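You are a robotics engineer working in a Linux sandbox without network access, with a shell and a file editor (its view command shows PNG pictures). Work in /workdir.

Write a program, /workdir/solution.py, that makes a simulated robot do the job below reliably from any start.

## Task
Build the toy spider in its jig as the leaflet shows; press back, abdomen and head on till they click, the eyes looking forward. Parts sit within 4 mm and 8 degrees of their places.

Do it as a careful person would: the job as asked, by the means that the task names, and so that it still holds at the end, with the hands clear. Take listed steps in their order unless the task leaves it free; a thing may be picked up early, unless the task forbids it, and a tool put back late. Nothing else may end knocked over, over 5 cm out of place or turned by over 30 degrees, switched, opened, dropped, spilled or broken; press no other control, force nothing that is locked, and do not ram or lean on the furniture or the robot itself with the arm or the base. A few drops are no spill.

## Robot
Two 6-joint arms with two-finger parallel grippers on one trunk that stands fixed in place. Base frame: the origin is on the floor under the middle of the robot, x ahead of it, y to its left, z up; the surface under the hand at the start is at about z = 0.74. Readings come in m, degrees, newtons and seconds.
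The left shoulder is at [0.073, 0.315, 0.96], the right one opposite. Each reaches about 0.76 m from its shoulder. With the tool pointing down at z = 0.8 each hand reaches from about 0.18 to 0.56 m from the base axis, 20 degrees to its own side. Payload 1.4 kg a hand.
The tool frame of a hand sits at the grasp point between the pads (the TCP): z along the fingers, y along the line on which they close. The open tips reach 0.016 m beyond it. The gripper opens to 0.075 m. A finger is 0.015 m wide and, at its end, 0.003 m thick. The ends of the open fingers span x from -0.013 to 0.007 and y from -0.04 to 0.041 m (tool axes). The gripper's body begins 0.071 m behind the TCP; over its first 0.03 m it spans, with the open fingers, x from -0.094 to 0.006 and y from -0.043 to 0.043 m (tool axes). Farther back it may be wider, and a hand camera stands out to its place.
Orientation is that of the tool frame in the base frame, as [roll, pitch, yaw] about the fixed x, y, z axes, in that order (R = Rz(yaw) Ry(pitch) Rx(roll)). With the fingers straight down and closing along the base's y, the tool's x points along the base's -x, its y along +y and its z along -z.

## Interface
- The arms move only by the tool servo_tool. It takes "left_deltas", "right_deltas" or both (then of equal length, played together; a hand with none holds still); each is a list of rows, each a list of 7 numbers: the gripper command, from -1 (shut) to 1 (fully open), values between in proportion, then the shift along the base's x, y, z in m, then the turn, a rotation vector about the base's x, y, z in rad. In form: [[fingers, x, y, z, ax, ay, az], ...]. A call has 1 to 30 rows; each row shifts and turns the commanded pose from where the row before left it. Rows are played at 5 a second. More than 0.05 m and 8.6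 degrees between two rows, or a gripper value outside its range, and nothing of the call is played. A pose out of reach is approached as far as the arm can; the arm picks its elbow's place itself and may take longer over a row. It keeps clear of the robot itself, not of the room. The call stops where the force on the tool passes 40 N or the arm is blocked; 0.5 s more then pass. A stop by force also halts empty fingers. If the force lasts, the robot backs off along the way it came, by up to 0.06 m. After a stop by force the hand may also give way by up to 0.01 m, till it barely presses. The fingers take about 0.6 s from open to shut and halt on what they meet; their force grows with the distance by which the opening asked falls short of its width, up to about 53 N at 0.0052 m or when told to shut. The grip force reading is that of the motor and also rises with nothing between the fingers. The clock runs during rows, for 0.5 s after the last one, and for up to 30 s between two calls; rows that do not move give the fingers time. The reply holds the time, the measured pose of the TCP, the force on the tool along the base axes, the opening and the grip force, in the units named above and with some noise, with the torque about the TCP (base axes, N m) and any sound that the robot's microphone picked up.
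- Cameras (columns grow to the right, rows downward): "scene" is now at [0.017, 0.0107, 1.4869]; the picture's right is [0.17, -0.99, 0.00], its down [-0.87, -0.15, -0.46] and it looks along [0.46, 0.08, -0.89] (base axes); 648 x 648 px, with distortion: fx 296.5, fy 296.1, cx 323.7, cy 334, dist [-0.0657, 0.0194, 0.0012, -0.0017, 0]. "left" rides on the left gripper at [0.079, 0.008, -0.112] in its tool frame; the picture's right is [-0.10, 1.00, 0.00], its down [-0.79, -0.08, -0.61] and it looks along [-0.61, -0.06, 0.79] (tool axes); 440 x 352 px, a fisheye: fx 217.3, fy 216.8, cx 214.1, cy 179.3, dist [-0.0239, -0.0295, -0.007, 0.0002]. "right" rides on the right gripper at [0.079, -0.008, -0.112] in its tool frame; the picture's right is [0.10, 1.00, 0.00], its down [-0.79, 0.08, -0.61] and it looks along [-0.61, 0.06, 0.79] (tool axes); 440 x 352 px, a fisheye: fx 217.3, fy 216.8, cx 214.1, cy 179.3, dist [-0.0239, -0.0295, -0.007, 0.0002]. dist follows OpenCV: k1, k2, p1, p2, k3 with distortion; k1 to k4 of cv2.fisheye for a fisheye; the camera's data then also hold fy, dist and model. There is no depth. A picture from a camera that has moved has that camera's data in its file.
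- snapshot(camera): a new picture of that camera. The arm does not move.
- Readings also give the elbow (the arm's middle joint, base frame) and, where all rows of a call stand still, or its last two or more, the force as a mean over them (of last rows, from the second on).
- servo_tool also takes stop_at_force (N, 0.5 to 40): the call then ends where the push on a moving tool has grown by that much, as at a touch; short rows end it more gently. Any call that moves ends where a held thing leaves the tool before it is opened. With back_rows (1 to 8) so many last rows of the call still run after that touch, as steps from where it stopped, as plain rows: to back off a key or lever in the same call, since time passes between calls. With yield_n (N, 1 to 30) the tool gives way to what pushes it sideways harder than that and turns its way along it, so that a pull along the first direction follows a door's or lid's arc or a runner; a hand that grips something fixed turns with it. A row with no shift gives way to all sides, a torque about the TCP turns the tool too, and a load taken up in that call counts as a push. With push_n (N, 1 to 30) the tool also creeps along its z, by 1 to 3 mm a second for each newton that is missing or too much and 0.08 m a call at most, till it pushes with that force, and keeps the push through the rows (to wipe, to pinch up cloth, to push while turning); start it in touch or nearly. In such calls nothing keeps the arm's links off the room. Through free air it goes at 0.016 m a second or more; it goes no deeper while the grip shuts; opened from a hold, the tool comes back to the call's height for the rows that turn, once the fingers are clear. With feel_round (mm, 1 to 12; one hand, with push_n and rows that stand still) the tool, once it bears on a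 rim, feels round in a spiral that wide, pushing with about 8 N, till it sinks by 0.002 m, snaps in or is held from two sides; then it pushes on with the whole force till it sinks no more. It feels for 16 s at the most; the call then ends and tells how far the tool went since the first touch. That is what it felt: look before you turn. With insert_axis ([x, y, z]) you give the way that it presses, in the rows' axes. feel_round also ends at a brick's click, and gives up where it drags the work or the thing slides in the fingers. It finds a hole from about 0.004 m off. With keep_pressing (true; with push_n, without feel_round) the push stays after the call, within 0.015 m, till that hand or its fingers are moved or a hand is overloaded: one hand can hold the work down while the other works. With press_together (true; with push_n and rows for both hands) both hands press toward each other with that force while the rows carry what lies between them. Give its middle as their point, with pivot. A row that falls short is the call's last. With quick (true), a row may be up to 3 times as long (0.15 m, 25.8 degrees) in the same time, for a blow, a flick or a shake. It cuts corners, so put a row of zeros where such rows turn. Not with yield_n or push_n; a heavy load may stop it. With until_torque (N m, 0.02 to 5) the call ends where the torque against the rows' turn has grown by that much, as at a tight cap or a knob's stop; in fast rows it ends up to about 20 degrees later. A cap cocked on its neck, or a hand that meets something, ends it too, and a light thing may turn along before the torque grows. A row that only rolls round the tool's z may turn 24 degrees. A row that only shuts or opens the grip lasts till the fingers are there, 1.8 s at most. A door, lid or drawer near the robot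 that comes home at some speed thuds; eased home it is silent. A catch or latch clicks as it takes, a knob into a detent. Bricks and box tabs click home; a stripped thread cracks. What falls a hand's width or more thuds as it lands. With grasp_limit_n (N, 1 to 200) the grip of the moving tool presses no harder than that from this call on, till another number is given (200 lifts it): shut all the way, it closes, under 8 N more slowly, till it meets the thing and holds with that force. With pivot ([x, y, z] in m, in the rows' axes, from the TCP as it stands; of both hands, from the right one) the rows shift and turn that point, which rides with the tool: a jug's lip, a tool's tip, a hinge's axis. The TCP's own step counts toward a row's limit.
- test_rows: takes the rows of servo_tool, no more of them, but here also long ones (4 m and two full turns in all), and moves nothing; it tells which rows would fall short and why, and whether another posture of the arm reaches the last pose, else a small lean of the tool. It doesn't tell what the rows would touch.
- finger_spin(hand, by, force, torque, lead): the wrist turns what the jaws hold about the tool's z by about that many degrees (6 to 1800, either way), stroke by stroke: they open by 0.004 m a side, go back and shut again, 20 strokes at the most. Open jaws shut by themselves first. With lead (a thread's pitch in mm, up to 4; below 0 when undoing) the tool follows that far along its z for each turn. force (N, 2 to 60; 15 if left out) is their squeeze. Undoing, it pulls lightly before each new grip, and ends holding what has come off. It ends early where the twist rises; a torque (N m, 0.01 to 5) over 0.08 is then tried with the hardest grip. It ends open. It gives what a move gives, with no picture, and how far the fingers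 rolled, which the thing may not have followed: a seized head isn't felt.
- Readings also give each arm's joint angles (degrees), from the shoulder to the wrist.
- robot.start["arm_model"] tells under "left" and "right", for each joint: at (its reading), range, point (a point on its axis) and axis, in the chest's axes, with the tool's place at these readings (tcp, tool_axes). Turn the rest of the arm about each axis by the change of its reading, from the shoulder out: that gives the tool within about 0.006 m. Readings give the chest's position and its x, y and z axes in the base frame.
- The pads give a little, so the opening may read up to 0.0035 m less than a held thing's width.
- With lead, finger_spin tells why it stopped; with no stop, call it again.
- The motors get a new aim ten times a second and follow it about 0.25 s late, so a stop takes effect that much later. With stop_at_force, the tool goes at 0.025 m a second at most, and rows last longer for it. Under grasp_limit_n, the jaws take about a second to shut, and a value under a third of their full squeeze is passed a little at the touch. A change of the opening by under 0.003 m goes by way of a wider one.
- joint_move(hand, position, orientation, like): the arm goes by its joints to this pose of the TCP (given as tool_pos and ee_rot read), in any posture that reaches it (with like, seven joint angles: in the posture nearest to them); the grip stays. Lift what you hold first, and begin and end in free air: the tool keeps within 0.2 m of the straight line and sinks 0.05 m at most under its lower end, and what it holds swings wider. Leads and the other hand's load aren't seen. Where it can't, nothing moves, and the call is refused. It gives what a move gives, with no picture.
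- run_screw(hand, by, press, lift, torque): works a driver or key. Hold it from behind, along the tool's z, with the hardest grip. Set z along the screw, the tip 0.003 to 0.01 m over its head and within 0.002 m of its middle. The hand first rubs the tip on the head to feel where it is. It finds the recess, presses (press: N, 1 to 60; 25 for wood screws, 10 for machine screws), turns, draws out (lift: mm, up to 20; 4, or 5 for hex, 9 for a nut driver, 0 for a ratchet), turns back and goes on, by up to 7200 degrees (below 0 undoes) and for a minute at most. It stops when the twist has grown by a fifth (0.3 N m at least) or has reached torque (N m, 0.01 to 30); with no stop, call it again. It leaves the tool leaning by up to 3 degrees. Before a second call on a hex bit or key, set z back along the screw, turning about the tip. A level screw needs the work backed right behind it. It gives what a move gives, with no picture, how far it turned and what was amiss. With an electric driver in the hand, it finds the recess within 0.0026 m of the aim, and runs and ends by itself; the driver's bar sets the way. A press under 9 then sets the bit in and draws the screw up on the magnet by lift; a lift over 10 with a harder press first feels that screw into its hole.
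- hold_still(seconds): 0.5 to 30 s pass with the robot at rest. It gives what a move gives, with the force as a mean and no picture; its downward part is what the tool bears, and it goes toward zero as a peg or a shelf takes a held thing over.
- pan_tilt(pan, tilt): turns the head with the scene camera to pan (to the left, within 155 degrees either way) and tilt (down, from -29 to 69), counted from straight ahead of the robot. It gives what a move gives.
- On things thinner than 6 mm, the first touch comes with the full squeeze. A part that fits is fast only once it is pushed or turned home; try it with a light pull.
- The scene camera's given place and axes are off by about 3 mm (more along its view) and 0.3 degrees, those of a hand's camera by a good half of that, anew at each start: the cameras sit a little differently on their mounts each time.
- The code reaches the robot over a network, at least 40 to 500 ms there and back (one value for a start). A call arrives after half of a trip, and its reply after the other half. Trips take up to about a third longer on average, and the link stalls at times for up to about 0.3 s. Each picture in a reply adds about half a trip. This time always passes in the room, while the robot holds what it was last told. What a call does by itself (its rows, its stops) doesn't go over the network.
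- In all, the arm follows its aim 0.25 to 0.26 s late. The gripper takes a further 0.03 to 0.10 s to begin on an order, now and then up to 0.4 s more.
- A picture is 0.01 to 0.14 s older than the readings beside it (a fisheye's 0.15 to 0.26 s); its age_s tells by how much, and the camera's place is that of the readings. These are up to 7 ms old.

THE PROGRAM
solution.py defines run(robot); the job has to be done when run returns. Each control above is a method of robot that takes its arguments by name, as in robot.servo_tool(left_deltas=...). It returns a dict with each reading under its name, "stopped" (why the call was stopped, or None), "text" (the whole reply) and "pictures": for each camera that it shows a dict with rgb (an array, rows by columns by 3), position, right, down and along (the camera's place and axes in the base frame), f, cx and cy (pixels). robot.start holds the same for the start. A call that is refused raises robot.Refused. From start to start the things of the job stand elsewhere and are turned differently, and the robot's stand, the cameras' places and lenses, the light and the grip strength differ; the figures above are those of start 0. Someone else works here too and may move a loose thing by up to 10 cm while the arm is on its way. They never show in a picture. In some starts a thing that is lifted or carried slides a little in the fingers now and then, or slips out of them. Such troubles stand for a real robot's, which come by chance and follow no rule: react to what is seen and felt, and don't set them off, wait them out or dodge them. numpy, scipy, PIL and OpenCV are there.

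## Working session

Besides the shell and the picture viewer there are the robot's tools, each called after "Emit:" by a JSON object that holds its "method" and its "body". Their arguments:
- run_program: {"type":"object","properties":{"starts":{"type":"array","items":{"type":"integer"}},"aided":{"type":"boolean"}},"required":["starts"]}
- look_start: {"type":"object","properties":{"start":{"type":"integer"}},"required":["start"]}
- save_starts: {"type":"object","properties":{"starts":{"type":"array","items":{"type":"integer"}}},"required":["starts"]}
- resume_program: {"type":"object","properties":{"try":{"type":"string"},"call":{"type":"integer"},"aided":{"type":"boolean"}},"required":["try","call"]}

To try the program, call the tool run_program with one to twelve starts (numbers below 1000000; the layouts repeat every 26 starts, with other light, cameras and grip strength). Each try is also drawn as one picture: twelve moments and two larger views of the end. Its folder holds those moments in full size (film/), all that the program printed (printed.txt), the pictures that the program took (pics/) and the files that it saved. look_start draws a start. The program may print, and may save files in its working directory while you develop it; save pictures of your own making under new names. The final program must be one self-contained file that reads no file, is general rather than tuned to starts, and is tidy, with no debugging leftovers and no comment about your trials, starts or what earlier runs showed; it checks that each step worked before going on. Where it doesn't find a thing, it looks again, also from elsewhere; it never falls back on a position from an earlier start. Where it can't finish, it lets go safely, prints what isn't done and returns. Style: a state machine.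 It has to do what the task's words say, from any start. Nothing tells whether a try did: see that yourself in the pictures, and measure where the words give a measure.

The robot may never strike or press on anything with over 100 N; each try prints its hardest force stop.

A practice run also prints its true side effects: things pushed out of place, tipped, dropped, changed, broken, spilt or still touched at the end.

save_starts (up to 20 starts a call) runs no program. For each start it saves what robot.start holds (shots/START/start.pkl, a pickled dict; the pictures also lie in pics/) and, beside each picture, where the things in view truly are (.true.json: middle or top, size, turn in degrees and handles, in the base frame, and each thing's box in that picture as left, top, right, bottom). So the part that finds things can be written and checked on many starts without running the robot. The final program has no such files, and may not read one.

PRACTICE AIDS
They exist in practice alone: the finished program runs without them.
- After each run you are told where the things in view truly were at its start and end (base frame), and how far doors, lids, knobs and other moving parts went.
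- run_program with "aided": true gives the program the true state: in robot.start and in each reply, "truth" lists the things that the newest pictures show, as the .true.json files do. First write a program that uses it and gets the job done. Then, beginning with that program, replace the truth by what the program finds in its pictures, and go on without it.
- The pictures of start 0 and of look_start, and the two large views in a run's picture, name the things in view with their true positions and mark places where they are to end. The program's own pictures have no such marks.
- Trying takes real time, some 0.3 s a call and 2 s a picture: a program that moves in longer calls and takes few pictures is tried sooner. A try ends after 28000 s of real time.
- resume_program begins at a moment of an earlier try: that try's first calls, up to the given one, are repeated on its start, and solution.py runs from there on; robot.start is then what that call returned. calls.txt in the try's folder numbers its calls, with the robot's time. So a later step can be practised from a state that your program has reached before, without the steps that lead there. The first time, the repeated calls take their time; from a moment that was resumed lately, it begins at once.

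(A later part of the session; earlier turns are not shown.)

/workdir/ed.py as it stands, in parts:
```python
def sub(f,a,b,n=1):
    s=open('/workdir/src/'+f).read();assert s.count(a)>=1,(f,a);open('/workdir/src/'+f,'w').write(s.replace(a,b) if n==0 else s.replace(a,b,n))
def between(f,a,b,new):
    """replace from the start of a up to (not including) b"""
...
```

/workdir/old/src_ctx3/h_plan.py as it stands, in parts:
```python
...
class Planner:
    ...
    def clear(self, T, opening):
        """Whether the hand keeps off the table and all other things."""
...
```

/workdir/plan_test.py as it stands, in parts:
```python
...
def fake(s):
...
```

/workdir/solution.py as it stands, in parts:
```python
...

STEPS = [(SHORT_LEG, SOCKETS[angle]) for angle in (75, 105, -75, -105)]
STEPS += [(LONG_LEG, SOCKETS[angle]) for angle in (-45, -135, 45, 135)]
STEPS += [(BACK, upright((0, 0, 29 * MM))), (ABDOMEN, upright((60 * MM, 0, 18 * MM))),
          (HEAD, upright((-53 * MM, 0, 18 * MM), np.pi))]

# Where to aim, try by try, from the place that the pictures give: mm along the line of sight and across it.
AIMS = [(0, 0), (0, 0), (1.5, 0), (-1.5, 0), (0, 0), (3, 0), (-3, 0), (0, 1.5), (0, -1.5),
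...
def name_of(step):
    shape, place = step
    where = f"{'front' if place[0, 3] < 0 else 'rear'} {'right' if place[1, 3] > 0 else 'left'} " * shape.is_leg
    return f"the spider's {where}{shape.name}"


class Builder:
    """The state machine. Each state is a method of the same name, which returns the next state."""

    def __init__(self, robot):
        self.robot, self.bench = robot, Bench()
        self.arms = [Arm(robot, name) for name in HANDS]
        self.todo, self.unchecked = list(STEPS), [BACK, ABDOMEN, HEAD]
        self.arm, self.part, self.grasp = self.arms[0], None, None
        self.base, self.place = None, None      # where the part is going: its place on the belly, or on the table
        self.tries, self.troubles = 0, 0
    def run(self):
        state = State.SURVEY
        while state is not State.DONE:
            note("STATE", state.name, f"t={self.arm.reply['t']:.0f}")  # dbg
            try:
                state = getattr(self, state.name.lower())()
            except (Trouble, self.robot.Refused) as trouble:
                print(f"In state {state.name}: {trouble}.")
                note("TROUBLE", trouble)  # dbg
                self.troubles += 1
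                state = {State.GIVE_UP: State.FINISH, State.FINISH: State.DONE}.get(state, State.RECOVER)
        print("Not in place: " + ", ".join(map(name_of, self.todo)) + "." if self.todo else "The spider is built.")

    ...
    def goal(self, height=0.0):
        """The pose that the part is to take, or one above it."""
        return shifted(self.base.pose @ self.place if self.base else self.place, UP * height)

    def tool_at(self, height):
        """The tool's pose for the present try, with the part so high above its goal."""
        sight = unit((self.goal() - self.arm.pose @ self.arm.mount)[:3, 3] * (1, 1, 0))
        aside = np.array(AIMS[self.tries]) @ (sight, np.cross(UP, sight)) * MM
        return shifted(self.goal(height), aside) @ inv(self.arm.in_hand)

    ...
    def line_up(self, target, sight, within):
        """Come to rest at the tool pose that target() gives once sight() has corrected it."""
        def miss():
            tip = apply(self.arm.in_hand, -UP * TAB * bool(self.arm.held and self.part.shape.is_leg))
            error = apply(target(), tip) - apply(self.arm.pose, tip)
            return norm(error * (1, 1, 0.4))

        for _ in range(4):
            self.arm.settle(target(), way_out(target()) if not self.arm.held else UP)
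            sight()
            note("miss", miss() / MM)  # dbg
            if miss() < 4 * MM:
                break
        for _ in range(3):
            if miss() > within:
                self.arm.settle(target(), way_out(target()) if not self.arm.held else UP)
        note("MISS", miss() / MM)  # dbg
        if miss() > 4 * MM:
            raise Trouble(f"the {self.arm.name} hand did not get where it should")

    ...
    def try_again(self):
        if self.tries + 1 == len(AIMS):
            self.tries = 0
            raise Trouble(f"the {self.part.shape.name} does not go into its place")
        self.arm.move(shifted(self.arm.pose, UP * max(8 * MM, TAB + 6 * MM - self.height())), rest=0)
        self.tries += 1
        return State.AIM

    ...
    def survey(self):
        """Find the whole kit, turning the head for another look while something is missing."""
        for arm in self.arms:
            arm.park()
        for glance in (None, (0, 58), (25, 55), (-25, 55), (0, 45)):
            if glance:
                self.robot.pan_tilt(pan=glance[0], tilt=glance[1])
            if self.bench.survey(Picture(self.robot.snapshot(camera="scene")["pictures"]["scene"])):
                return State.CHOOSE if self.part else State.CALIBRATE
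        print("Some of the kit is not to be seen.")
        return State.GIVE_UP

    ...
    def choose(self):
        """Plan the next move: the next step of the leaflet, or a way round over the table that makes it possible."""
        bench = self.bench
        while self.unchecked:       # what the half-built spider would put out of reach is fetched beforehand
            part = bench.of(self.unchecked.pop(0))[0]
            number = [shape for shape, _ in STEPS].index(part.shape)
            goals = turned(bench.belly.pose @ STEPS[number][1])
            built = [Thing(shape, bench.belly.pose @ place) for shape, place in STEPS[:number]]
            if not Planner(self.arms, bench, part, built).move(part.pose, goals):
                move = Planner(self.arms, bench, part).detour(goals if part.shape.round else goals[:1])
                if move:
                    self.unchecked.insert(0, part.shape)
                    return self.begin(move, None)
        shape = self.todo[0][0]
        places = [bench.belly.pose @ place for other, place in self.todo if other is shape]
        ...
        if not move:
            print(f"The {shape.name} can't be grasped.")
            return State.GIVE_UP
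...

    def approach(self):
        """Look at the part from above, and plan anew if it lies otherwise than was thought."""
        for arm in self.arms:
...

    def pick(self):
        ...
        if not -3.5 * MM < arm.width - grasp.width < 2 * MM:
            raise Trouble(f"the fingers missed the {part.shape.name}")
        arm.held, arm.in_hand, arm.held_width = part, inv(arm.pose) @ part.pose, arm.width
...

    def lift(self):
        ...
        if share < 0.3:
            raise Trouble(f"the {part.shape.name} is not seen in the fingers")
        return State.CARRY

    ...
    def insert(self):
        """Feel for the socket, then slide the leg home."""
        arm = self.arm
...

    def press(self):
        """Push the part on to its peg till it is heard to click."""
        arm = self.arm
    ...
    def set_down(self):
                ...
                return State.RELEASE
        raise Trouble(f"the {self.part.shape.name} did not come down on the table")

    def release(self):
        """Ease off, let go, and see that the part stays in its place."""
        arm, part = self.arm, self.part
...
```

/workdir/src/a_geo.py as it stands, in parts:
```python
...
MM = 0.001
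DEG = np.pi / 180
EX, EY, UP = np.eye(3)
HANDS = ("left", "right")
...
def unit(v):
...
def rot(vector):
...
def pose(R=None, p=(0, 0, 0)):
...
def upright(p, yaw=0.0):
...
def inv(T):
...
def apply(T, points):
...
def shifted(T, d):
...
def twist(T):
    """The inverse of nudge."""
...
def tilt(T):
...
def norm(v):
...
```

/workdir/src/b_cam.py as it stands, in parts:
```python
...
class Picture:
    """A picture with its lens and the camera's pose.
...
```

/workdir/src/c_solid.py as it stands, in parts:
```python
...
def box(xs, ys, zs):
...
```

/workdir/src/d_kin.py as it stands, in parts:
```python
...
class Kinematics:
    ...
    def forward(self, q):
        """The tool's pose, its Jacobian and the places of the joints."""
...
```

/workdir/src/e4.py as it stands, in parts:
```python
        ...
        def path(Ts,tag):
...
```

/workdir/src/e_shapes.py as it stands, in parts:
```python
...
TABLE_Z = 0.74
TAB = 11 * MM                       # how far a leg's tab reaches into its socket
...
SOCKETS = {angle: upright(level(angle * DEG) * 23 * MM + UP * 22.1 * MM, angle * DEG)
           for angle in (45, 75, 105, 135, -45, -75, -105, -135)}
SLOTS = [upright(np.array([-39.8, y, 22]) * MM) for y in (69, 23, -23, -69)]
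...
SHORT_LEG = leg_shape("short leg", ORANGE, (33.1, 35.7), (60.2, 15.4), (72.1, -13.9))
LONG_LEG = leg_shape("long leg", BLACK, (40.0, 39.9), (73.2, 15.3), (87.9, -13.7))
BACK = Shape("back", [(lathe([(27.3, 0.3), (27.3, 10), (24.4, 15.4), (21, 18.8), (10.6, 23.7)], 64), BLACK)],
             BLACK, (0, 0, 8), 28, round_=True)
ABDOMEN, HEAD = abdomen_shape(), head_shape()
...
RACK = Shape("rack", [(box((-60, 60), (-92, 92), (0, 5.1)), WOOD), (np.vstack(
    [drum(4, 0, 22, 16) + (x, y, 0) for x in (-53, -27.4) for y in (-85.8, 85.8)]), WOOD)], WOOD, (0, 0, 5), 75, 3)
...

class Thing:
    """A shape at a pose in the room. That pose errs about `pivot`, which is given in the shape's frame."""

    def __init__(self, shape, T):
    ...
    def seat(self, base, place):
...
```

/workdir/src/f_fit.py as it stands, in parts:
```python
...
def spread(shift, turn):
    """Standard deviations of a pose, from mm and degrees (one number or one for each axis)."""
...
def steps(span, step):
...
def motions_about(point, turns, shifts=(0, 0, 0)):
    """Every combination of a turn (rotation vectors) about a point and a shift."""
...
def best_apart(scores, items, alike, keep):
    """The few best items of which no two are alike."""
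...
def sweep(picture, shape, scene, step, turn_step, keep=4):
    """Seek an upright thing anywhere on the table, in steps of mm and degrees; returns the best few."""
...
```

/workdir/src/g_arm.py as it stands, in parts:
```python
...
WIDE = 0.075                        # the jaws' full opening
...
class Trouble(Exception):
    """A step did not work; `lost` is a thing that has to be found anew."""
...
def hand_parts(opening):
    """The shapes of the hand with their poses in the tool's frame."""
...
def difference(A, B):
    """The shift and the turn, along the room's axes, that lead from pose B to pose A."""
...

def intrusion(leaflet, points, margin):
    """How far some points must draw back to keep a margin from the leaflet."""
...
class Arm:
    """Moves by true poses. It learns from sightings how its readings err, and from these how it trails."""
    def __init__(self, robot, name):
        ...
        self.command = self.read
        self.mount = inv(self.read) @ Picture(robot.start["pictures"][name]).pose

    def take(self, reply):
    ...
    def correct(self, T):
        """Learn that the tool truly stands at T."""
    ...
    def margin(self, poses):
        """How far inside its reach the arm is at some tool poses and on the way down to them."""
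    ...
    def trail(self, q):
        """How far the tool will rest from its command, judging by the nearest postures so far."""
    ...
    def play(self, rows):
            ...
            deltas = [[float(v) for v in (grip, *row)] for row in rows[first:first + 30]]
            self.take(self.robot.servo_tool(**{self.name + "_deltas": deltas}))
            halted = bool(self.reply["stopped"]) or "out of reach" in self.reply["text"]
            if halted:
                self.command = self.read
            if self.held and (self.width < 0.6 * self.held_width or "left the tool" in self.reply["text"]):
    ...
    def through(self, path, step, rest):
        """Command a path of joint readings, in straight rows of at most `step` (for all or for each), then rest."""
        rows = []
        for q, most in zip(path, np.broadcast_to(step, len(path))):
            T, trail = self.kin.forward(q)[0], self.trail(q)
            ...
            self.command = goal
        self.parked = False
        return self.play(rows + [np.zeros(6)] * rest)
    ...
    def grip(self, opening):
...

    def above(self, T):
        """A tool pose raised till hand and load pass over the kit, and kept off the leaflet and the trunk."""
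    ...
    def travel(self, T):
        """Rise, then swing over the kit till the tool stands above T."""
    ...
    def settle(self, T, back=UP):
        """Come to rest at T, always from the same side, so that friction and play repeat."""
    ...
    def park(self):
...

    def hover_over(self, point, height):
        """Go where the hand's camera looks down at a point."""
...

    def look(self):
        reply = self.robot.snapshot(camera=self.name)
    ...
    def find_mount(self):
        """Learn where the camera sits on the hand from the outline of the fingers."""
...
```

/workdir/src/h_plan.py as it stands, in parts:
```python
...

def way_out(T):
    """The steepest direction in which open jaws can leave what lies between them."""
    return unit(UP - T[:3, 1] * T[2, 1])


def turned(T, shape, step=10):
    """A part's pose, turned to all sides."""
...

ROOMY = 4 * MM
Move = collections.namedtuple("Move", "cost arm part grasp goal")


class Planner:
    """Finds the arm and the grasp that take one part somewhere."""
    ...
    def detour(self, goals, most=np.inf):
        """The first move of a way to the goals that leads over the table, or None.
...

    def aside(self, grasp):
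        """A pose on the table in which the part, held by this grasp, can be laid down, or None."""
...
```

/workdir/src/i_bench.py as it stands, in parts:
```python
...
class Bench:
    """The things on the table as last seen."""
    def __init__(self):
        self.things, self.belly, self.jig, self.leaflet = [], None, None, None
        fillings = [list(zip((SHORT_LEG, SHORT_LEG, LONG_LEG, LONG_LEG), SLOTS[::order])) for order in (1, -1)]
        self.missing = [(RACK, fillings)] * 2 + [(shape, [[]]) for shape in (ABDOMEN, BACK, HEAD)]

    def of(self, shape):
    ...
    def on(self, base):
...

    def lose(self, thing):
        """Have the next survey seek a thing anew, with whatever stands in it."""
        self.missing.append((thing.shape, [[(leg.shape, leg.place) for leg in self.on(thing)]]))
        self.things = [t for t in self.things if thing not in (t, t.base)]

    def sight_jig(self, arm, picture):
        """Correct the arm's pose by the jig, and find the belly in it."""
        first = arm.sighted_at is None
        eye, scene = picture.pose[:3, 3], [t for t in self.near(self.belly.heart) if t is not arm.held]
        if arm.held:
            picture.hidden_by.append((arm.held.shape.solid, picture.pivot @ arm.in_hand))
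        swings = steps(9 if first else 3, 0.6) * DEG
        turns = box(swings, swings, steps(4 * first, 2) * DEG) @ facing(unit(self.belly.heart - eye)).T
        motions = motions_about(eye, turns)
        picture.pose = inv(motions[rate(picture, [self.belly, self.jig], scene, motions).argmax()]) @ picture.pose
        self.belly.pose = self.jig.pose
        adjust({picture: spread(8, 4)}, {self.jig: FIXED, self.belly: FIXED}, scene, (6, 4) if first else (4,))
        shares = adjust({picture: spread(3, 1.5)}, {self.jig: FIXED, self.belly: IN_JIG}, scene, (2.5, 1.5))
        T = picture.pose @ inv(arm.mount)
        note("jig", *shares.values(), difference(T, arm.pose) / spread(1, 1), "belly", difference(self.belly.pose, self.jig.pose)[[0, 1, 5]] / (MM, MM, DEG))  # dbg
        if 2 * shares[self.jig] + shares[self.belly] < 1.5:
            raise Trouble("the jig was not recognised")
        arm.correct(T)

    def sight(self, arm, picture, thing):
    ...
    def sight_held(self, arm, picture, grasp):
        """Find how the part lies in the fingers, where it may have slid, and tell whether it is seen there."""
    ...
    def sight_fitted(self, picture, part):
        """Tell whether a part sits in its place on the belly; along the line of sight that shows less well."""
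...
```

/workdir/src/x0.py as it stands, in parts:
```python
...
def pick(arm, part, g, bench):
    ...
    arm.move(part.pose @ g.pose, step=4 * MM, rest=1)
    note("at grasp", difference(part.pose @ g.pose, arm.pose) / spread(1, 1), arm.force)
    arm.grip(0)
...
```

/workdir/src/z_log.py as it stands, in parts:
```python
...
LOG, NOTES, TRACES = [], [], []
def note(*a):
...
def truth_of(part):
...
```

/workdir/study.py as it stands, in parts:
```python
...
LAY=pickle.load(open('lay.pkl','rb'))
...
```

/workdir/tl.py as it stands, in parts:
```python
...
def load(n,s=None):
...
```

```bash
cd /workdir && cp -r src old/src_ctx4 && cat > /tmp/e.py <<'EOF'
import sys; sys.path.insert(0,'/workdir')
from ed import *
# ---- arm: the command is followed only for rows that were played
sub('g_arm.py','''            self.take(self.robot.servo_tool(**{self.name + "_deltas": deltas}))
            halted''','''            self.take(self.robot.servo_tool(**{self.name + "_deltas": deltas}))
            for row in deltas:
                self.command = changed(self.command, row[1:])
            halted''')
between('g_arm.py','''        rows = []
        for q, most in zip''','''        self.parked = False''','''        rows, last = [], self.command
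        for q, most in zip(path, np.broadcast_to(step, len(path))):
            goal = changed(self.kin.forward(q)[0], self.trail(q))
            change, last = difference(goal, last), goal
            count = int(max(norm(change[:3]) / most, norm(change[3:]) / (7 * DEG))) + 1
            rows += [change / count] * count
''')
sub('g_arm.py','''def intrusion(''','''def changed(T, change):
    """The pose that differs from T by this much."""
    return pose(rot(change[3:]) @ T[:3, :3], T[:3, 3] + change[:3])


def intrusion(''')
sub('g_arm.py','''    def above(self, T):''','''    def withdraw(self, opening):
        """Open the jaws and take them off what lay between them."""
        self.held = None
        self.grip(opening)
        self.move(shifted(self.pose, way_out(self.pose) * 0.024), step=6 * MM)

    def above(self, T):''')
w='''def way_out(T):
    """The steepest direction in which open jaws can leave what lies between them."""
    return unit(UP - T[:3, 1] * T[2, 1])


'''
sub('h_plan.py',w,'')
sub('g_arm.py','def intrusion(',w+'def intrusion(')
between('g_arm.py','    def hover_over(','    def look(','''    def look_down_at(self, point, aside=0.0):
        """Take a picture of a place on the table from above, so far to one side of it."""
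        out = unit((point - self.kin.base) * (1, 1, 0))
        across = np.cross(UP, out)
        over = np.r_[point[:2], TABLE_Z + 0.112] + across * aside
        poses = np.array([self.above(pose(rot(-across * lean * DEG) @ np.c_[-out, across, -UP], over - out * short))
                          for short in np.arange(0.04, 0.44, 0.02) for lean in range(0, 41, 10)])
        T = poses[np.minimum(self.margin(poses), 12).argmax()]
        self.opening = WIDE
        self.travel(shifted(T, UP * 0.01))
        self.settle(T)
        return self.look()

''')
# ---- planner
sub('h_plan.py','''ROOMY = 4 * MM
''','''ROOMY = 4 * MM
HANDY = 48          # a move that costs more is worth a way round
''')
sub('h_plan.py','''    def aside(self, grasp):''','''    def first_move(self, goals):
        """The best first move toward the goals, or None. A tumbled round part is first stood up on the table."""
        now, is_leg = self.part.pose, self.part.shape.is_leg
        for most in (np.inf,) if is_leg else (HANDY, np.inf):
            move = (is_leg or tilt(now) < DEG) and self.move(now, goals, most=most) or self.detour(goals, 0.83 * most)
            if move:
                return move
        return None

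    def aside(self, grasp):''')
# ---- bench
sub('i_bench.py','''        self.things, self.belly, self.jig, self.leaflet = [], None, None, None
''','''        self.things, self.belly, self.jig, self.leaflet = [], None, None, None
        self.strays = []        # parts to be sought from close by; what is `missing` is sought from above
''')
between('i_bench.py','    def lose(self','    def sight_jig','''    def lose(self, thing):
        """Have a part sought anew, or a rack with whatever stands in it."""
        if thing.shape is RACK:
            self.missing.append((RACK, [[(leg.shape, leg.place) for leg in self.on(thing)]]))
            self.things = [t for t in self.things if thing not in (t, t.base)]
        elif thing not in self.strays:
            thing.base = None
            self.strays.append(thing)

    def regain(self, part):
        """Take back a stray that was found; a leg may have come to stand in a slot or a socket."""
        self.strays.remove(part)
        seats = [(rack, slot) for rack in self.of(RACK) for slot in SLOTS]
        for base, place in seats + [(self.belly, place) for shape, place in STEPS if shape is part.shape]:
            off = difference(part.pose, base.pose @ place)
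            if part.shape.is_leg and norm(off[:3]) < 7 * MM and norm(off[3:]) < 10 * DEG:
                part.seat(base, place)

''')
sub('i_bench.py','''"""Correct the arm's pose by the jig, and find the belly in it."""''','''"""Correct the arm's pose by the jig, and find the belly in it. Tells whether they were recognised."""''')
sub('i_bench.py','''        if 2 * shares[self.jig] + shares[self.belly] < 1.5:
            raise Trouble("the jig was not recognised")
        arm.correct(T)
''','''        recognised = 2 * shares[self.jig] + shares[self.belly] > 1.5
        if recognised:
            arm.correct(T)
        return recognised
''')
st='''STEPS = [(SHORT_LEG, SOCKETS[angle]) for angle in (75, 105, -75, -105)]
STEPS += [(LONG_LEG, SOCKETS[angle]) for angle in (-45, -135, 45, 135)]
STEPS += [(BACK, upright((0, 0, 29 * MM))), (ABDOMEN, upright((60 * MM, 0, 18 * MM))),
          (HEAD, upright((-53 * MM, 0, 18 * MM), np.pi))]

'''
sub('j_job.py',st,'')
sub('e_shapes.py','''

class Thing:''','''
# The leaflet's steps: each kind of part with its place on the belly.
'''+st+'''
class Thing:''')
EOF
python3 /tmp/e.py && cat > src/j_job.py <<'EOF'
# ---------------------------------------------------------------- the job

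# Where to aim, try by try, from the place that the pictures give: mm along the line of sight and across it.
AIMS = [(0, 0), (0, 0), (1.5, 0), (-1.5, 0), (0, 0), (3, 0), (-3, 0), (0, 1.5), (0, -1.5),
        (2, 1.5), (-2, -1.5), (2, -1.5), (-2, 1.5), (4.5, 0), (-4.5, 0)]
TOUCH = 4.5         # newtons; more than the joints' friction shows on a slow descent
MOST_TROUBLES, MOST_MOVES = 20, 50

State = enum.Enum("State", "CHOOSE SURVEY CALIBRATE SEARCH INSPECT FETCH PLAN APPROACH PICK LIFT CARRY AIM INSERT "
                           "PRESS SET_DOWN RELEASE RECOVER PUT_ASIDE LET_GO FINISH DONE")


def name_of(step):
    shape, place = step
    where = f"{'front' if place[0, 3] < 0 else 'rear'} {'right' if place[1, 3] > 0 else 'left'} " * shape.is_leg
    return f"the spider's {where}{shape.name}"


class Builder:
    """The state machine. Each state is a method of the same name, which returns the next state."""

    def __init__(self, robot):
        self.robot, self.bench = robot, Bench()
        self.arms = [Arm(robot, name) for name in HANDS]
        self.unfetched, self.inspections = [BACK, ABDOMEN, HEAD], [BACK, None]
        self.arm, self.part, self.grasp, self.origin = self.arms[0], None, None, None
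        self.base, self.place = None, None      # where the part is going: its place on the belly, or on the table
        self.tries, self.setbacks = 0, 0        # in the present move
        self.moves, self.troubles = 0, 0        # in the whole job

    def run(self):
        state = State.CHOOSE
        while state is not State.DONE and self.troubles < 2 * MOST_TROUBLES:
            note("STATE", state.name, f"t={self.arm.reply['t']:.0f}")  # dbg
            try:
                state = getattr(self, state.name.lower())()
            except (Trouble, self.robot.Refused) as trouble:
                print(f"In state {state.name}: {trouble}.")
                note("TROUBLE", trouble)  # dbg
                if getattr(trouble, "lost", None):
                    self.bench.lose(trouble.lost)
                self.setbacks, self.troubles, state = self.setbacks + 1, self.troubles + 1, State.RECOVER
        names = ", ".join(map(name_of, self.todo()))
        print(f"Not seen in place: {names}." if names else "The spider is built.")

    # ---- helpers

    def todo(self):
        """The leaflet's steps that are still open."""
        taken = [t.place[:3, 3] for t in self.bench.things if t.base is self.bench.belly]
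        return [(shape, place) for shape, place in STEPS if all(norm(place[:3, 3] - p) > MM for p in taken)]

    def goals(self, shape, place):
        T = self.bench.belly.pose @ place
        return turned(T, shape) if shape.round else T[None]

    def use(self, arm):
        """Park every arm but this one."""
        for other in self.arms:
            if other is not arm:
                self.arm = other
                other.park()
        self.arm = arm or self.arm

    def overview(self):
        self.use(None)
        return Picture(self.robot.snapshot(camera="scene")["pictures"]["scene"])

    def begin(self, move, goals):
        self.use(move.arm)
        self.part, self.grasp, self.origin = move.part, move.grasp, move.part.pose
        self.base = self.bench.belly if any(np.allclose(move.goal, T) for T in goals) else None
        self.place = inv(self.base.pose) @ move.goal if self.base else move.goal
        self.tries, self.setbacks, self.moves = 0, 0, self.moves + 1
        note("=====", move.part.shape.name, move.arm.name, bool(self.base), round(move.cost), move.grasp.width * 1000, tilt(-move.goal @ move.grasp.pose) / DEG)  # dbg
        return State.APPROACH

    def goal(self, height=0.0):
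        """The pose that the part is to take, or one above it."""
        return shifted(self.base.pose @ self.place if self.base else self.place, UP * height)

    def tool_at(self, height):
        """The tool's pose for the present try, with the part so high above its goal."""
        sight = unit((self.goal() - self.arm.pose @ self.arm.mount)[:3, 3] * (1, 1, 0))
        aside = np.array(AIMS[self.tries]) @ (sight, np.cross(UP, sight)) * MM
        return shifted(self.goal(height), aside) @ inv(self.arm.in_hand)

    def height(self):
        return (self.part.pose - self.goal())[2, 3]

    def line_up(self, target, sight, within):
        """Come to rest at the tool pose that target() gives once sight() has corrected it."""
        arm = self.arm

        def miss():
            tip = apply(arm.in_hand, -UP * TAB * bool(arm.held and self.part.shape.is_leg))
            return norm((apply(target(), tip) - apply(arm.pose, tip)) * (1, 1, 0.4))

        for _ in range(4):
            arm.settle(target(), UP if arm.held else way_out(target()))
            sight()
            note("miss", miss() / MM)  # dbg
            if miss() < 4 * MM:
                break
        for _ in range(3):
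            if miss() > within:
                arm.settle(target(), UP if arm.held else way_out(target()))
        note("MISS", miss() / MM)  # dbg
        if miss() > 4 * MM:
            raise Trouble(f"the {arm.name} hand did not get where it should")

    def sight_part(self):
        picture = self.arm.look()
        for thing in filter(None, (self.part.base, self.part)):
            if not self.bench.sight(self.arm, picture, thing):
                raise Trouble(f"the {thing.shape.name} is not seen where it was", thing)

    def sight_load(self):
        """Find the part in the fingers, and the jig if the part goes there. Tells whether the part was seen."""
        picture = self.arm.look()
        seen = self.bench.sight_held(self.arm, picture, self.grasp)
        if self.base and not self.bench.sight_jig(self.arm, picture):
            raise Trouble("the jig was not recognised")
        note("load", twist(inv(self.goal()) @ self.part.pose) / spread(1, 1), truth_of(self.part))  # dbg
        return seen

    def hunt(self, part, place):
        self.use(min(self.arms, key=lambda arm: norm(arm.kin.base - place)))
        return self.bench.hunt([self.arm.look_down_at(place, aside) for aside in (-0.04, 0.04)], part, place)

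    def lower(self, poses):
        """Go down through some tool poses till the part bears on something, and tell whether it does."""
        for T in poses:
            self.arm.move(T, step=2 * MM, rest=2)
            note("down", self.arm.pose[2, 3] / MM, self.arm.push)  # dbg
            if self.arm.push > TOUCH:
                return True
        return False

    def try_again(self):
        self.tries = (self.tries + 1) % len(AIMS)
        if self.tries == 0:
            raise Trouble(f"the {self.part.shape.name} does not go into its place")
        self.arm.move(shifted(self.arm.pose, UP * max(8 * MM, TAB + 6 * MM - self.height())), rest=0)
        return State.AIM

    # ---- states: finding and planning

    def choose(self):
        bench, todo = self.bench, self.todo()
        if self.troubles > MOST_TROUBLES or self.moves > MOST_MOVES:
            print("Too much has gone wrong to go on.")
            return State.FINISH
        if bench.missing:
            return State.SURVEY
        if any(arm.sighted_at is None for arm in self.arms):
            return State.CALIBRATE
        if bench.strays:
            return State.SEARCH
        if self.unfetched:
            return State.FETCH
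        if (todo[0][0] if todo else None) in self.inspections:
            return State.INSPECT
        return State.PLAN if todo else State.FINISH

    def survey(self):
        """Find the whole kit, turning the head for another look while something is missing."""
        for glance in (None, (0, 58), (25, 55), (-25, 55), (0, 45)):
            if glance:
                self.robot.pan_tilt(pan=glance[0], tilt=glance[1])
            if self.bench.survey(self.overview()):
                return State.CHOOSE
        print("Some of the kit is not to be seen.")
        return State.FINISH

    def calibrate(self):
        """Let an arm find its camera's seat, and its own true pose by the jig."""
        arm = [arm for arm in self.arms if arm.sighted_at is None][-1]
        self.use(arm)
        arm.leaflet = self.bench.leaflet
        arm.find_mount()
        for aside in (0, 0.05, -0.05):
            if self.bench.sight_jig(arm, arm.look_down_at(self.bench.belly.heart, aside)):
                return State.CHOOSE
        raise Trouble("the jig was not recognised")

    def search(self):
        """Look closely wherever a stray part may have got to, the likeliest places first."""
        bench, part = self.bench, self.bench.strays[0]
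        others = [t for t in bench.things + [bench.leaflet] if t is not part]
        glimpses = [] if part.shape.is_leg else [t.heart for t in sweep(self.overview(), part.shape, others, 3, 12, 12)]
        places = np.array([*glimpses[:1], part.heart, apply(self.origin, part.shape.heart), *glimpses,
                           *sorted(box((0.33, 0.5, 0.67), steps(0.5, 0.24), (TABLE_Z,)), key=lambda p: norm(p - part.heart))])
        for place in best_apart(-np.arange(len(places)), places, lambda a, b: norm((a - b)[:, :2]) < 0.06, 20):
            if self.hunt(part, place) and (norm((part.heart - place)[:2]) < 0.06 or self.hunt(part, part.heart)):
                bench.regain(part)
                return State.CHOOSE
        print(f"The {part.shape.name} is not to be found.")
        return State.FINISH

    def inspect(self):
        """See that everything fitted is still in its place: before the back locks the legs in, and at the end."""
        bench, unseen = self.bench, self.bench.on(self.bench.belly)
        for arm, aside in itertools.product(sorted(self.arms, key=lambda arm: arm.parked), (0, 0.06, -0.06)):
            if unseen:
                self.use(arm)
                picture = arm.look_down_at(bench.belly.heart, aside)
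                if bench.sight_jig(arm, picture):
                    unseen = [part for part in unseen if not bench.sight_fitted(picture, part)]
        for part in unseen:
            note("NOT SEEN", part.shape.name)  # dbg
            bench.lose(part)
        return State.CHOOSE if self.inspections.pop(0) else State.FINISH

    def fetch(self):
        """Bring a part nearer beforehand if the half-built spider would be in the way."""
        bench, shape = self.bench, self.unfetched[0]
        part, number = bench.of(shape)[0], [other for other, _ in STEPS].index(shape)
        goals = self.goals(*STEPS[number])
        built = [Thing(other, bench.belly.pose @ place) for other, place in STEPS[:number]]
        if not Planner(self.arms, bench, part, built).move(part.pose, turned(goals[0], shape), most=HANDY):
            move = Planner(self.arms, bench, part).detour(goals)
            if move and norm((move.goal - part.pose)[:3, 3]) > 0.1:
                return self.begin(move, goals)
        self.unfetched.pop(0)
        return State.CHOOSE

    def plan(self):
        """Pick the part, the arm and the grasp for the next step, leaving good ones for the steps to come."""
        bench, todo = self.bench, self.todo()
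        shape = todo[0][0]
        goals = [self.goals(*step) for step in todo if step[0] is shape]
        planners = [Planner(self.arms, bench, t) for t in bench.of(shape) if t.base is not bench.belly]
        moves = [[planner.move(planner.part.pose, poses) for planner in planners] for poses in goals]
        chosen = linear_sum_assignment([[move.cost if move else 300 for move in row] for row in moves])[1][0]
        move = planners[chosen].first_move(goals[0])
        if not move:
            print(f"The {shape.name} can't be grasped.")
            return State.FINISH
        return self.begin(move, goals[0])

    # ---- states: one move

    def approach(self):
        """Look at the part from above, and plan anew if it lies otherwise than was thought."""
        self.arm.opening = self.grasp.opening_before
        self.arm.travel(shifted(self.origin @ self.grasp.pose, UP * 0.03))
        self.sight_part()
        change = difference(self.part.pose, self.origin)
        return State.CHOOSE if norm(change[:3]) > 0.012 or norm(change[3:]) > 12 * DEG else State.PICK

    def pick(self):
        arm, part, grasp = self.arm, self.part, self.grasp
        arm.in_hand, arm.clicked = inv(grasp.pose) @ pose(p=grasp.point), False
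        back = way_out(part.pose @ grasp.pose) * 0.014
        self.line_up(lambda: shifted(part.pose @ grasp.pose, back), self.sight_part, 1.2 * MM)
        arm.move(part.pose @ grasp.pose)
        note("at grasp", twist(inv(part.pose @ grasp.pose) @ arm.pose) / spread(1, 1), arm.push)  # dbg
        arm.grip(0)
        note("closed", arm.width * 1000, arm.push)  # dbg
        if not -3.5 * MM < arm.width - grasp.width < 2 * MM:
            part.failed.append(grasp.pose)
            raise Trouble(f"the fingers missed the {part.shape.name}")
        arm.held, arm.in_hand, arm.held_width = part, inv(arm.pose) @ part.pose, arm.width
        return State.LIFT

    def lift(self):
        """A leg is leant toward the middle of its rack, and rocked if the light rack still hangs on its tab."""
        arm, part, rack = self.arm, self.part, self.part.base
        T, tab, part.base = arm.pose, part.pose[:3, 3] - UP * TAB / 2, None
        axis = unit(np.cross(UP, rack.heart - tab)) if rack else np.zeros(3)
        rocking = motions_about(tab, np.array([(3, 0), (7, 0), (3, 4), (-2, 0), (3, -4)]) @ (axis, np.cross(UP, axis)) * DEG) @ T
        for way in ([shifted(rocking[0], UP * 2 * MM)], [shifted(R, UP * (TAB + 4 * MM)) for R in rocking]):
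            arm.move(*way, shifted(rocking[0], UP * 0.022))
            picture = arm.look()
            seen = self.bench.sight_held(arm, picture, self.grasp)
            note("lifted", truth_of(part))  # dbg
            if not rack or self.bench.sight(arm, picture, rack):
                if not seen:
                    raise Trouble(f"the {part.shape.name} is not seen in the fingers")
                mishap(self)  # dbg
                return State.CARRY
        print("The rack is not seen to stay on the table.")
        part.failed.append(self.grasp.pose)
        return State.LET_GO

    def carry(self):
        self.arm.travel(self.tool_at(0))
        if not self.sight_load():
            raise Trouble(f"the {self.part.shape.name} is not seen in the fingers")
        return State.AIM if self.base else State.SET_DOWN

    def aim(self):
        self.line_up(lambda: self.tool_at(TAB + 4 * MM), self.sight_load, 0.8 * MM)
        return State.INSERT if self.part.shape.is_leg else State.PRESS

    def insert(self):
        """Feel for the socket, then slide the leg home."""
        arm = self.arm
        arm.move(self.tool_at(TAB - 6 * MM), step=2 * MM, rest=2)
        note("PECK", self.tries, self.height() / MM, arm.push)  # dbg
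        if arm.push < TOUCH and self.height() > TAB - 2.5 * MM:
            arm.move(self.tool_at(TAB - 8.5 * MM), step=2 * MM, rest=2)
            note("deeper", self.height() / MM, arm.push)  # dbg
        if arm.push < TOUCH:
            arm.move(self.tool_at(-1 * MM), step=2 * MM, rest=2)
            note("home", self.height() / MM, arm.push)  # dbg
        self.sight_load()
        if self.height() > TAB - 3 * MM:
            return self.try_again()
        if self.height() > 2 * MM:
            arm.move(self.goal(-2 * MM) @ inv(arm.in_hand), step=2 * MM, rest=2)
            note("again", self.height() / MM, arm.push)  # dbg
            self.sight_load()
        return State.RELEASE if self.height() < 5 * MM else self.try_again()

    def press(self):
        """Push the part on to its peg till it is heard to click."""
        arm = self.arm
        for height in np.arange(3, -14, -3) * MM:
            arm.move(self.tool_at(height), step=1.6 * MM, rest=2)
            note("PRESS", self.tries, height / MM, self.height() / MM, arm.push)  # dbg
            if arm.clicked:
                return State.RELEASE
            if arm.push > (9 if self.height() > 4 * MM else 20):
                break
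        arm.move(arm.pose)
        return State.RELEASE if arm.clicked else self.try_again()

    def set_down(self):
        self.arm.settle(self.tool_at(12 * MM))
        if not self.lower(self.tool_at(height * MM) for height in np.arange(5, -16, -2.5)):
            raise Trouble(f"the {self.part.shape.name} did not come down on the table")
        return State.RELEASE

    def release(self):
        """Ease off, let go, and see that the part stays in its place."""
        arm, part, bench = self.arm, self.part, self.bench
        arm.held = None
        if self.base:
            part.seat(self.base, self.place)
        else:
            part.pose = self.place
        if arm.push > TOUCH:
            arm.move(arm.pose, rest=0)
        arm.withdraw(self.grasp.opening_after)
        if self.base:
            picture = arm.look()
            if bench.sight_jig(arm, picture) and not bench.sight_fitted(picture, part) and not arm.clicked:
                raise Trouble(f"the {part.shape.name} is not seen in its place", part)
        elif part.shape.is_leg or tilt(self.origin) > DEG:
            bench.lose(part)        # it may have settled otherwise than it was laid
        return State.CHOOSE

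    # ---- states: after a trouble, and the end

    def recover(self):
        """Get the hand clear. A part that is still held gets a second try, then it is put down."""
        arm = self.arm
        if not arm.held:
            arm.withdraw(max(arm.opening, self.grasp.opening_before if self.grasp else 0))
            return State.CHOOSE
        if arm.clicked:
            return State.RELEASE
        if self.setbacks > 3:
            return State.LET_GO
        arm.move(shifted(arm.pose, UP * 0.02))
        return State.CARRY if self.setbacks == 1 and self.troubles <= MOST_TROUBLES else State.PUT_ASIDE

    def put_aside(self):
        """Take the part to a free place on the table, to be grasped anew there."""
        self.part.failed.append(self.grasp.pose)
        self.base, self.tries = None, 0
        self.place = Planner([self.arm], self.bench, self.part).aside(self.grasp)
        return State.LET_GO if self.place is None else State.CARRY

    def let_go(self):
        """The last resort: lower the part straight down till it bears on something."""
        arm, part = self.arm, self.part
        T, gap = arm.pose, apply(part.pose, part.shape.cloud)[:, 2].min() - TABLE_Z
        arm.held = None
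        self.bench.lose(part)
        self.lower(shifted(T, -UP * depth) for depth in np.arange(3 * MM, gap + 0.01, 3 * MM))
        return State.RECOVER

    def finish(self):
        self.use(None)
        self.robot.snapshot(camera="scene")  # dbg
        return State.DONE


def run(robot):
    Builder(robot).run()
EOF
cat >> src/z_log.py <<'EOF'


def mishap(builder):
    pass
EOF
python3 build.py; cat plan_test.py t2.py; grep -h " held " runs/014_*/notes.txt | awk '{print $4}' | sort -n | head -20 | tr '\n' ' '; grep -h " loose .* rack" runs/014_*/notes.txt | awk '{print $4}' | sort -n | head -20 | tr '\n' ' '
```

```text
1835 lines
from study import *
import types
def fake(s):
    W,K=world(s);st=pickle.load(open(f'shots/{s}/start.pkl','rb'))
    arms=[Arm(types.SimpleNamespace(start=st),h) for h in HANDS]
    b=Bench();b.belly,b.jig=W['jig'];p=Picture(st['pictures']['scene'])
    t=b.leaflet=Thing(LEAFLET,shifted(b.jig.pose,EX*.2))
    snap_to(p,[t],[],motions_about(t.heart,np.outer(steps(10,2)*DEG,UP),box(steps(.09,.006),steps(.2,.008),(0,))),2.0)
    b.things=W['jig']+list(W['racks'].values())+list(W['round'].values())+W['legs'][1]+W['legs'][-1]
    return arms,b
def desc(m,start=None):
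    if not m: return '-----'
    g=m.grasp;T=m.goal@g.pose;k={14:'r',12:'F',6:'S'}.get(round(g.width*1000),'')
    return f"{m.arm.name[0].upper()}{k}{np.arccos(-T[2,2])/DEG:.0f}/{min(m.arm.margin(T)[0],m.arm.margin(m.part.pose@g.pose)[0]):.0f}"
from scipy.optimize import linear_sum_assignment
PG=((BACK,upright((0,0,.029))),(ABDOMEN,upright((.06,0,.018))),(HEAD,upright((-.053,0,.018),np.pi)))
if __name__=='__main__':
  for s in range(26):
    arms,b=fake(s);out=[];t0=time.time();early=[]
    ghosts=[Thing(SHORT_LEG if abs(a) in(75,105) else LONG_LEG,b.belly.pose@T) for a,T in SOCKETS.items()]
    for sh,P in PG:
        t=b.of(sh)[0];G=turned(b.belly.pose@P,sh);keep=b.things;b.things=keep+ghosts;pl=Planner(arms,b,t);b.things=keep
        if not pl.move(t.pose,G):
            m=Planner(arms,b,t).detour(G if sh.round else G[:1]);early.append(sh.name+desc(m))
            if m: t.pose=m.goal;early.append(str(m.goal[:2,3]))
        ghosts.append(Thing(sh,G[0]))
    for sh,A in((SHORT_LEG,[75,105,-75,-105]),(LONG_LEG,[-45,-135,45,135])):
      while A:
        ms=[[Planner(arms,b,t).move(t.pose,[b.belly.pose@SOCKETS[a]]) for t in b.of(sh) if not t.base] for a in A]
        m=ms[0][linear_sum_assignment([[x.cost if x else 500 for x in r] for r in ms])[1][0]];out.append(desc(m));A.pop(0)
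        if m: m.part.pose=m.goal;m.part.base=b.belly
    for sh,P in PG:
        t=b.of(sh)[0];G=b.belly.pose@P;G=turned(G,sh) if sh.round else [G];pl=Planner(arms,b,t);m=pl.move(t.pose,G);r='|'
        if not m:
            m=pl.detour(G);r+=desc(m)+'>'
            if m: t.pose=m.goal;m=pl.move(t.pose,G)
        out.append(r+desc(m));t.pose=G[0]
    print(f'{s:2d}',*[f'{o:7s}' for o in out],*early,round(time.time()-t0))
import plan_test
src=open('plan_test.py').read()
src=src.replace("def desc(m,start=None):","""def gaps(m,T,w):
    C=np.vstack([apply(t.pose,t.shape.cloud) for t in b.things if t is not m.part]);P=apply(inv(T),C[norm(C-T[:3,3])<.2])
    d=[sh.solid.distance(apply(inv(X),P)).min(initial=1)/MM for sh,X in hand_parts(w)]
    return ''.join(f'{k}{v:.0f}' for k,v,l in(('f',min(d[:2]),5),('p',d[2],10),('c',d[3],10)) if v<l)
def desc(m,start=None):
    if not m: return '----'
    return desc0(m).split('/')[0]+'('+gaps(m,m.part.pose@m.grasp.pose,m.grasp.opening_before)+','+gaps(m,m.goal@m.grasp.pose,m.grasp.opening_after)+')'+(f'{m.cost:.0f}' if not m.part.shape.is_leg else '')
def desc0(m,start=None):""")
exec(src)
0.55 0.55 0.58 0.60 0.62 0.63 0.65 0.66 0.67 0.67 0.67 0.67 0.68 0.68 0.69 0.69 0.69 0.70 0.70 0.70 
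```

```bash
cd /workdir && grep -h " loose " runs/014_start2/notes.txt | head -3 | cut -c1-150; cat study.py | head -40; python3 - <<'EOF'
import json,glob
for f in sorted(glob.glob('shots/3/pics/*scene*.true.json')):
    d=json.load(open(f))
    for t in (d if isinstance(d,list) else d.get('things')): print({k:v for k,v in t.items() if k in('name','centre','size','yaw')})
EOF
```

```text
c21 p7 loose 0.96 0.88 [-0.1  0.1  1.3 -0.3 -0.1  0.1] part [-0.3  4.  -0.4  0.3 -0.8 -1.3] [-0.7 -0.  -0.4 -0.8 -0.2 -0.4] TRUE d[ 1.5 -0.8  0.2] z0.
c23 p8 loose 0.96 0.86 [-0.  -0.1  0.1 -0.1  0.1 -0. ] part [ 0.5  0.8 -0.2  0.1 -0.1  0.5] [-0.5 -0.3 -0.6 -0.8 -0.3 -0. ] TRUE d[ 1.3 -1.6  0.3] z0.
c45 p14 loose 0.97 0.94 [ 0.8  0.3 -5.9 -0.3 -0.1  0.1] part [ 0.8 -1.8 -0.   0.4 -0.3 -0.4] [-0.8  0.5 -0.  -0.3 -0.4 -0. ] TRUE d[ 1.5 -0.3 -0.2] z0
from dev import *
LAY=pickle.load(open('lay.pkl','rb'))
def world(s):
    L=LAY[s];J=upright(np.r_[L['B'],TABLE_Z]);W=dict(jig=[Thing(BELLY,J),Thing(JIG,J)],legs={1:[],-1:[]},racks={},round={})
    for t in L['things']:
        c=np.array(t.get('centre',[0,0,0]));y=t.get('yaw',0)*DEG
        if t['name'] in('short leg','long leg'):
            sh=SHORT_LEG if 'short' in t['name'] else LONG_LEG
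            p=c-level(y)*(t['size'][0]/2-.004);p[2]=TABLE_Z+.022
            W['legs'][1 if c[1]>J[1,3] else -1].append(Thing(sh,upright(p,y)))
        for sh in(BACK,ABDOMEN,HEAD):
            if t['name']=='spider '+sh.name: W['round'][sh.name]=Thing(sh,upright((*c[:2],TABLE_Z),y-np.pi/2))
    for sg in(1,-1):
        l=W['legs'][sg];l.sort(key=lambda t:t.pose[0,3])
        T=pose(l[0].pose[:3,:3],np.mean([t.pose[:3,3] for t in l],0))@pose(p=(.0403,0,-.022));W['racks'][sg]=Thing(RACK,T)
    return W,{h:Kinematics(L['start'],h) for h in HANDS}
def frame(y,z,centre,spot):
    y=unit(y);z=unit(z-y*(y@z));R=np.c_[np.cross(y,z),y,z];return pose(R,centre-R@np.array(spot)*MM)
def leg_grasps(sh):
    G=[];k=sh.heart;b=(78.2 if sh is SHORT_LEG else 80.6)*DEG
    an=np.array([60,0,15.7] if sh is SHORT_LEG else [73.2,0,15.7])*MM
    for f in(1,-1):
        for ph in steps(60,10): G.append(('flat',ph,0,frame(f*EY,rot(EY*ph*DEG)@-UP,k,(-3,0,6)),.012))
        for ps in(-15,0,15):
          for la in steps(60,5):
            R=rot(EY*(b-np.pi/2+ps*DEG));d=7.8*np.cos(la*DEG)-np.hypot(2.8*np.sin(la*DEG),4.2*np.cos(la*DEG))
            G.append(('across',la,ps,frame(f*R@EX,R@rot(EX*la*DEG)@-UP,k,(-1.5,0,16-d)),.014))
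            a=unit(an-k);n=np.cross(EY,a);R=rot(a*la*DEG)
            G.append(('shin',la,ps,frame(f*R@EY,R@rot(EY*ps*DEG)@n,(k+an)/2+a*.0015,(-3,0,11)),.006))
    return G
def gap(T,w,cloud):
    P=apply(inv(T),cloud);P=P[norm(P-(0,0,-.08))<.15]
    parts=[(FINGERS[sd].solid,sd*w/2*EY,.001) for sd in(1,-1)]+[(PALM.solid,0*EY,.005),(CAMERA.solid,0*EY,.005)]
    return min(min(apply(T,s.corners+o)[:,2].min()-TABLE_Z,s.distance(P-o).min() if len(P) else 1)-m for s,o,m in parts)
def cloud(th): return np.vstack([apply(t.pose,t.shape.cloud) for t in th])
if __name__=='__main__':
  GR={sh:leg_grasps(sh) for sh in(SHORT_LEG,LONG_LEG)}
  for s in range(26):
    W,K=world(s);out=[]
    scene=W['jig']+list(W['racks'].values())+list(W['round'].values())+W['legs'][1]+W['legs'][-1]
{'name': 'short leg', 'centre': [0.368, 0.17, 0.775], 'size': [0.08, 0.012, 0.06], 'yaw': 88.0}
{'name': 'short leg', 'centre': [0.414, 0.169, 0.775], 'size': [0.08, 0.012, 0.06], 'yaw': 88.0}
{'name': 'long leg', 'centre': [0.46, 0.175, 0.777], 'size': [0.096, 0.012, 0.064], 'yaw': 88.0}
{'name': 'long leg', 'centre': [0.506, 0.174, 0.777], 'size': [0.096, 0.012, 0.064], 'yaw': 88.0}
{'name': 'short leg', 'centre': [0.473, -0.318, 0.775], 'size': [0.08, 0.012, 0.06], 'yaw': -96.0}
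{'name': 'short leg', 'centre': [0.519, -0.323, 0.775], 'size': [0.08, 0.012, 0.06], 'yaw': -96.0}
{'name': 'long leg', 'centre': [0.564, -0.335, 0.777], 'size': [0.096, 0.012, 0.064], 'yaw': -96.0}
{'name': 'long leg', 'centre': [0.609, -0.34, 0.777], 'size': [0.096, 0.012, 0.064], 'yaw': -96.0}
{'name': 'spider back', 'centre': [0.318, 0.006, 0.752], 'size': [0.056, 0.056, 0.024], 'yaw': 62.0}
{'name': 'spider abdomen', 'centre': [0.34, -0.192, 0.764], 'size': [0.05, 0.05, 0.048], 'yaw': -77.0}
{'name': 'spider head', 'centre': [0.641, 0.053, 0.756], 'size': [0.034, 0.034, 0.033], 'yaw': 146.0}
{'name': 'bare tree', 'centre': [0.335, 0.57, 0.796], 'size': [0.052, 0.004, 0.104], 'yaw': -90.0}
{'name': 'house side', 'centre': [0.26, 0.57, 0.779], 'size': [0.102, 0.004, 0.07], 'yaw': -90.0}
{'name': 'window gable', 'centre': [0.41, 0.57, 0.811], 'size': [0.11, 0.004, 0.134], 'yaw': -90.0}
{'name': 'slotted block', 'centre': [0.335, 0.57, 0.748], 'size': [0.122, 0.19, 0.016], 'yaw': -90.0}
{'name': 'ball of twine', 'centre': [0.469, 0.35, 0.776], 'size': [0.074, 0.074, 0.072], 'yaw': -67.0}
```

```bash
cd /workdir && cat > sim_plan.py <<'EOF'
"""offline: run Builder's planning states on all layouts; clearance to clutter"""
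from plan_test import *
import sys
KIT=('leg','spider','rack','jig','leaflet')
def clutter(s): return [t for t in LAY[s]['things'] if not any(k in t['name'] for k in KIT) and 'centre' in t]
HP=np.vstack([apply(T,sh.solid.points) for sh,T in hand_parts(.06)])
def near(s,T):
    P=apply(T,HP);best=(1,'')
    for t in clutter(s):
        q=np.abs(apply(inv(upright(t['centre'],t['yaw']*DEG)),P))-np.array(t['size'])/2
        best=min(best,(norm(np.maximum(q,0)).min(),t['name']))
    return best
def builder(s):
    arms,b=fake(s);B=Builder(arms[0].robot);B.arms,B.bench=arms,b;b.missing=[]
    for a in arms: a.sighted_at=a.joints;a.parked=True;a.leaflet=b.leaflet
    B.inspections=[];return B
def play(B,s):
    out=[];cl=(1,'')
    st=State.CHOOSE
    while st is not State.FINISH:
        if st is State.APPROACH:
            g=B.grasp;T=B.goal()@g.pose;cl=min(cl,near(s,T),near(s,B.origin@g.pose))
            out.append(f"{B.part.shape.name[0] if not B.part.shape.is_leg else ''}{B.arm.name[0].upper()}{ {14:'r',12:'F',6:'S'}.get(round(g.width*1000),'')}{np.arccos(-T[2,2])/DEG:.0f}"+('' if B.base else '~')+('' if B.part.shape.is_leg else '/'+NOTES[-1].split()[-3]))
            if B.base: B.part.seat(B.base,B.place)
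            else: B.part.pose=B.place
            st=State.CHOOSE
        st=getattr(B,st.name.lower())()
    return out,cl
if __name__=='__main__':
  for s in map(int,sys.argv[1:]) if sys.argv[1:] else range(26):
    t0=time.time();B=builder(s);out,cl=play(B,s)
    print(f'{s:2d}',*out,len(B.todo()) or '',f'{cl[0]*1000:.0f}{cl[1][:7]}',round(time.time()-t0),flush=True)
EOF
head -5 dev.py; (python3 sim_plan.py $(seq 0 12) > /tmp/p1 2>&1 & python3 sim_plan.py $(seq 13 25) > /tmp/p2 2>&1; wait); cat /tmp/p1 /tmp/p2; grep -h " loose " runs/014_*/notes.txt | awk '$5 ~ /^0\./ {print $4}' | sort -n | head -12 | tr '\n' ' '
```

```text
from tl import *
import time
def trace(o):
    global LAST;LAST=o
def note(*a): print(*a)
===== short leg left True 7 14.0 22.892794787671228
===== short leg left True 8 14.0 22.892794787671246
===== short leg right True 21 14.0 55.784317942908025
===== short leg left True 19 14.0 50.937968894260806
===== long leg right True 21 14.0 50.61169331467853
===== long leg right True 38 6.0 36.83034624628099
===== long leg left True 12 14.0 31.244947499907763
===== long leg left True 9 14.0 21.92347369402785
===== back left True 14 56.0 19.999999999999993
Traceback (most recent call last):
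  File "/workdir/sim_plan.py", line 31, in <module>
    t0=time.time();B=builder(s);out,cl=play(B,s)
                                       ~~~~^^^^^
  File "/workdir/sim_plan.py", line 23, in play
    out.append(f"{B.part.shape.name[0] if not B.part.shape.is_leg else ''}{B.arm.name[0].upper()}{ {14:'r',12:'F',6:'S'}.get(round(g.width*1000),'')}{np.arccos(-T[2,2])/DEG:.0f}"+('' if B.base else '~')+('' if B.part.shape.is_leg else '/'+NOTES[-1].split()[-3]))
                                                                                                                                                                                                                                               ^^^^^
NameError: name 'NOTES' is not defined
===== short leg left True 3 14.0 15.10205813213777
===== short leg left True 6 14.0 18.746058154513275
===== short leg left True 6 14.0 15.10205813213777
===== short leg left True 8 14.0 22.892794787671246
===== long leg right True 17 14.0 45.72763829711308
===== long leg left True 13 14.0 31.244947499907763
===== long leg left True 13 14.0 36.032515409173534
===== long leg left True 11 14.0 26.526846974606897
===== back left True 8 56.0 0.0
Traceback (most recent call last):
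  File "/workdir/sim_plan.py", line 31, in <module>
    t0=time.time();B=builder(s);out,cl=play(B,s)
                                       ~~~~^^^^^
  File "/workdir/sim_plan.py", line 23, in play
    out.append(f"{B.part.shape.name[0] if not B.part.shape.is_leg else ''}{B.arm.name[0].upper()}{ {14:'r',12:'F',6:'S'}.get(round(g.width*1000),'')}{np.arccos(-T[2,2])/DEG:.0f}"+('' if B.base else '~')+('' if B.part.shape.is_leg else '/'+NOTES[-1].split()[-3]))
                                                                                                                                                                                                                                               ^^^^^
NameError: name 'NOTES' is not defined
0.86 0.88 0.89 0.91 0.91 0.91 0.92 0.92 0.92 0.92 0.92 0.92 
```

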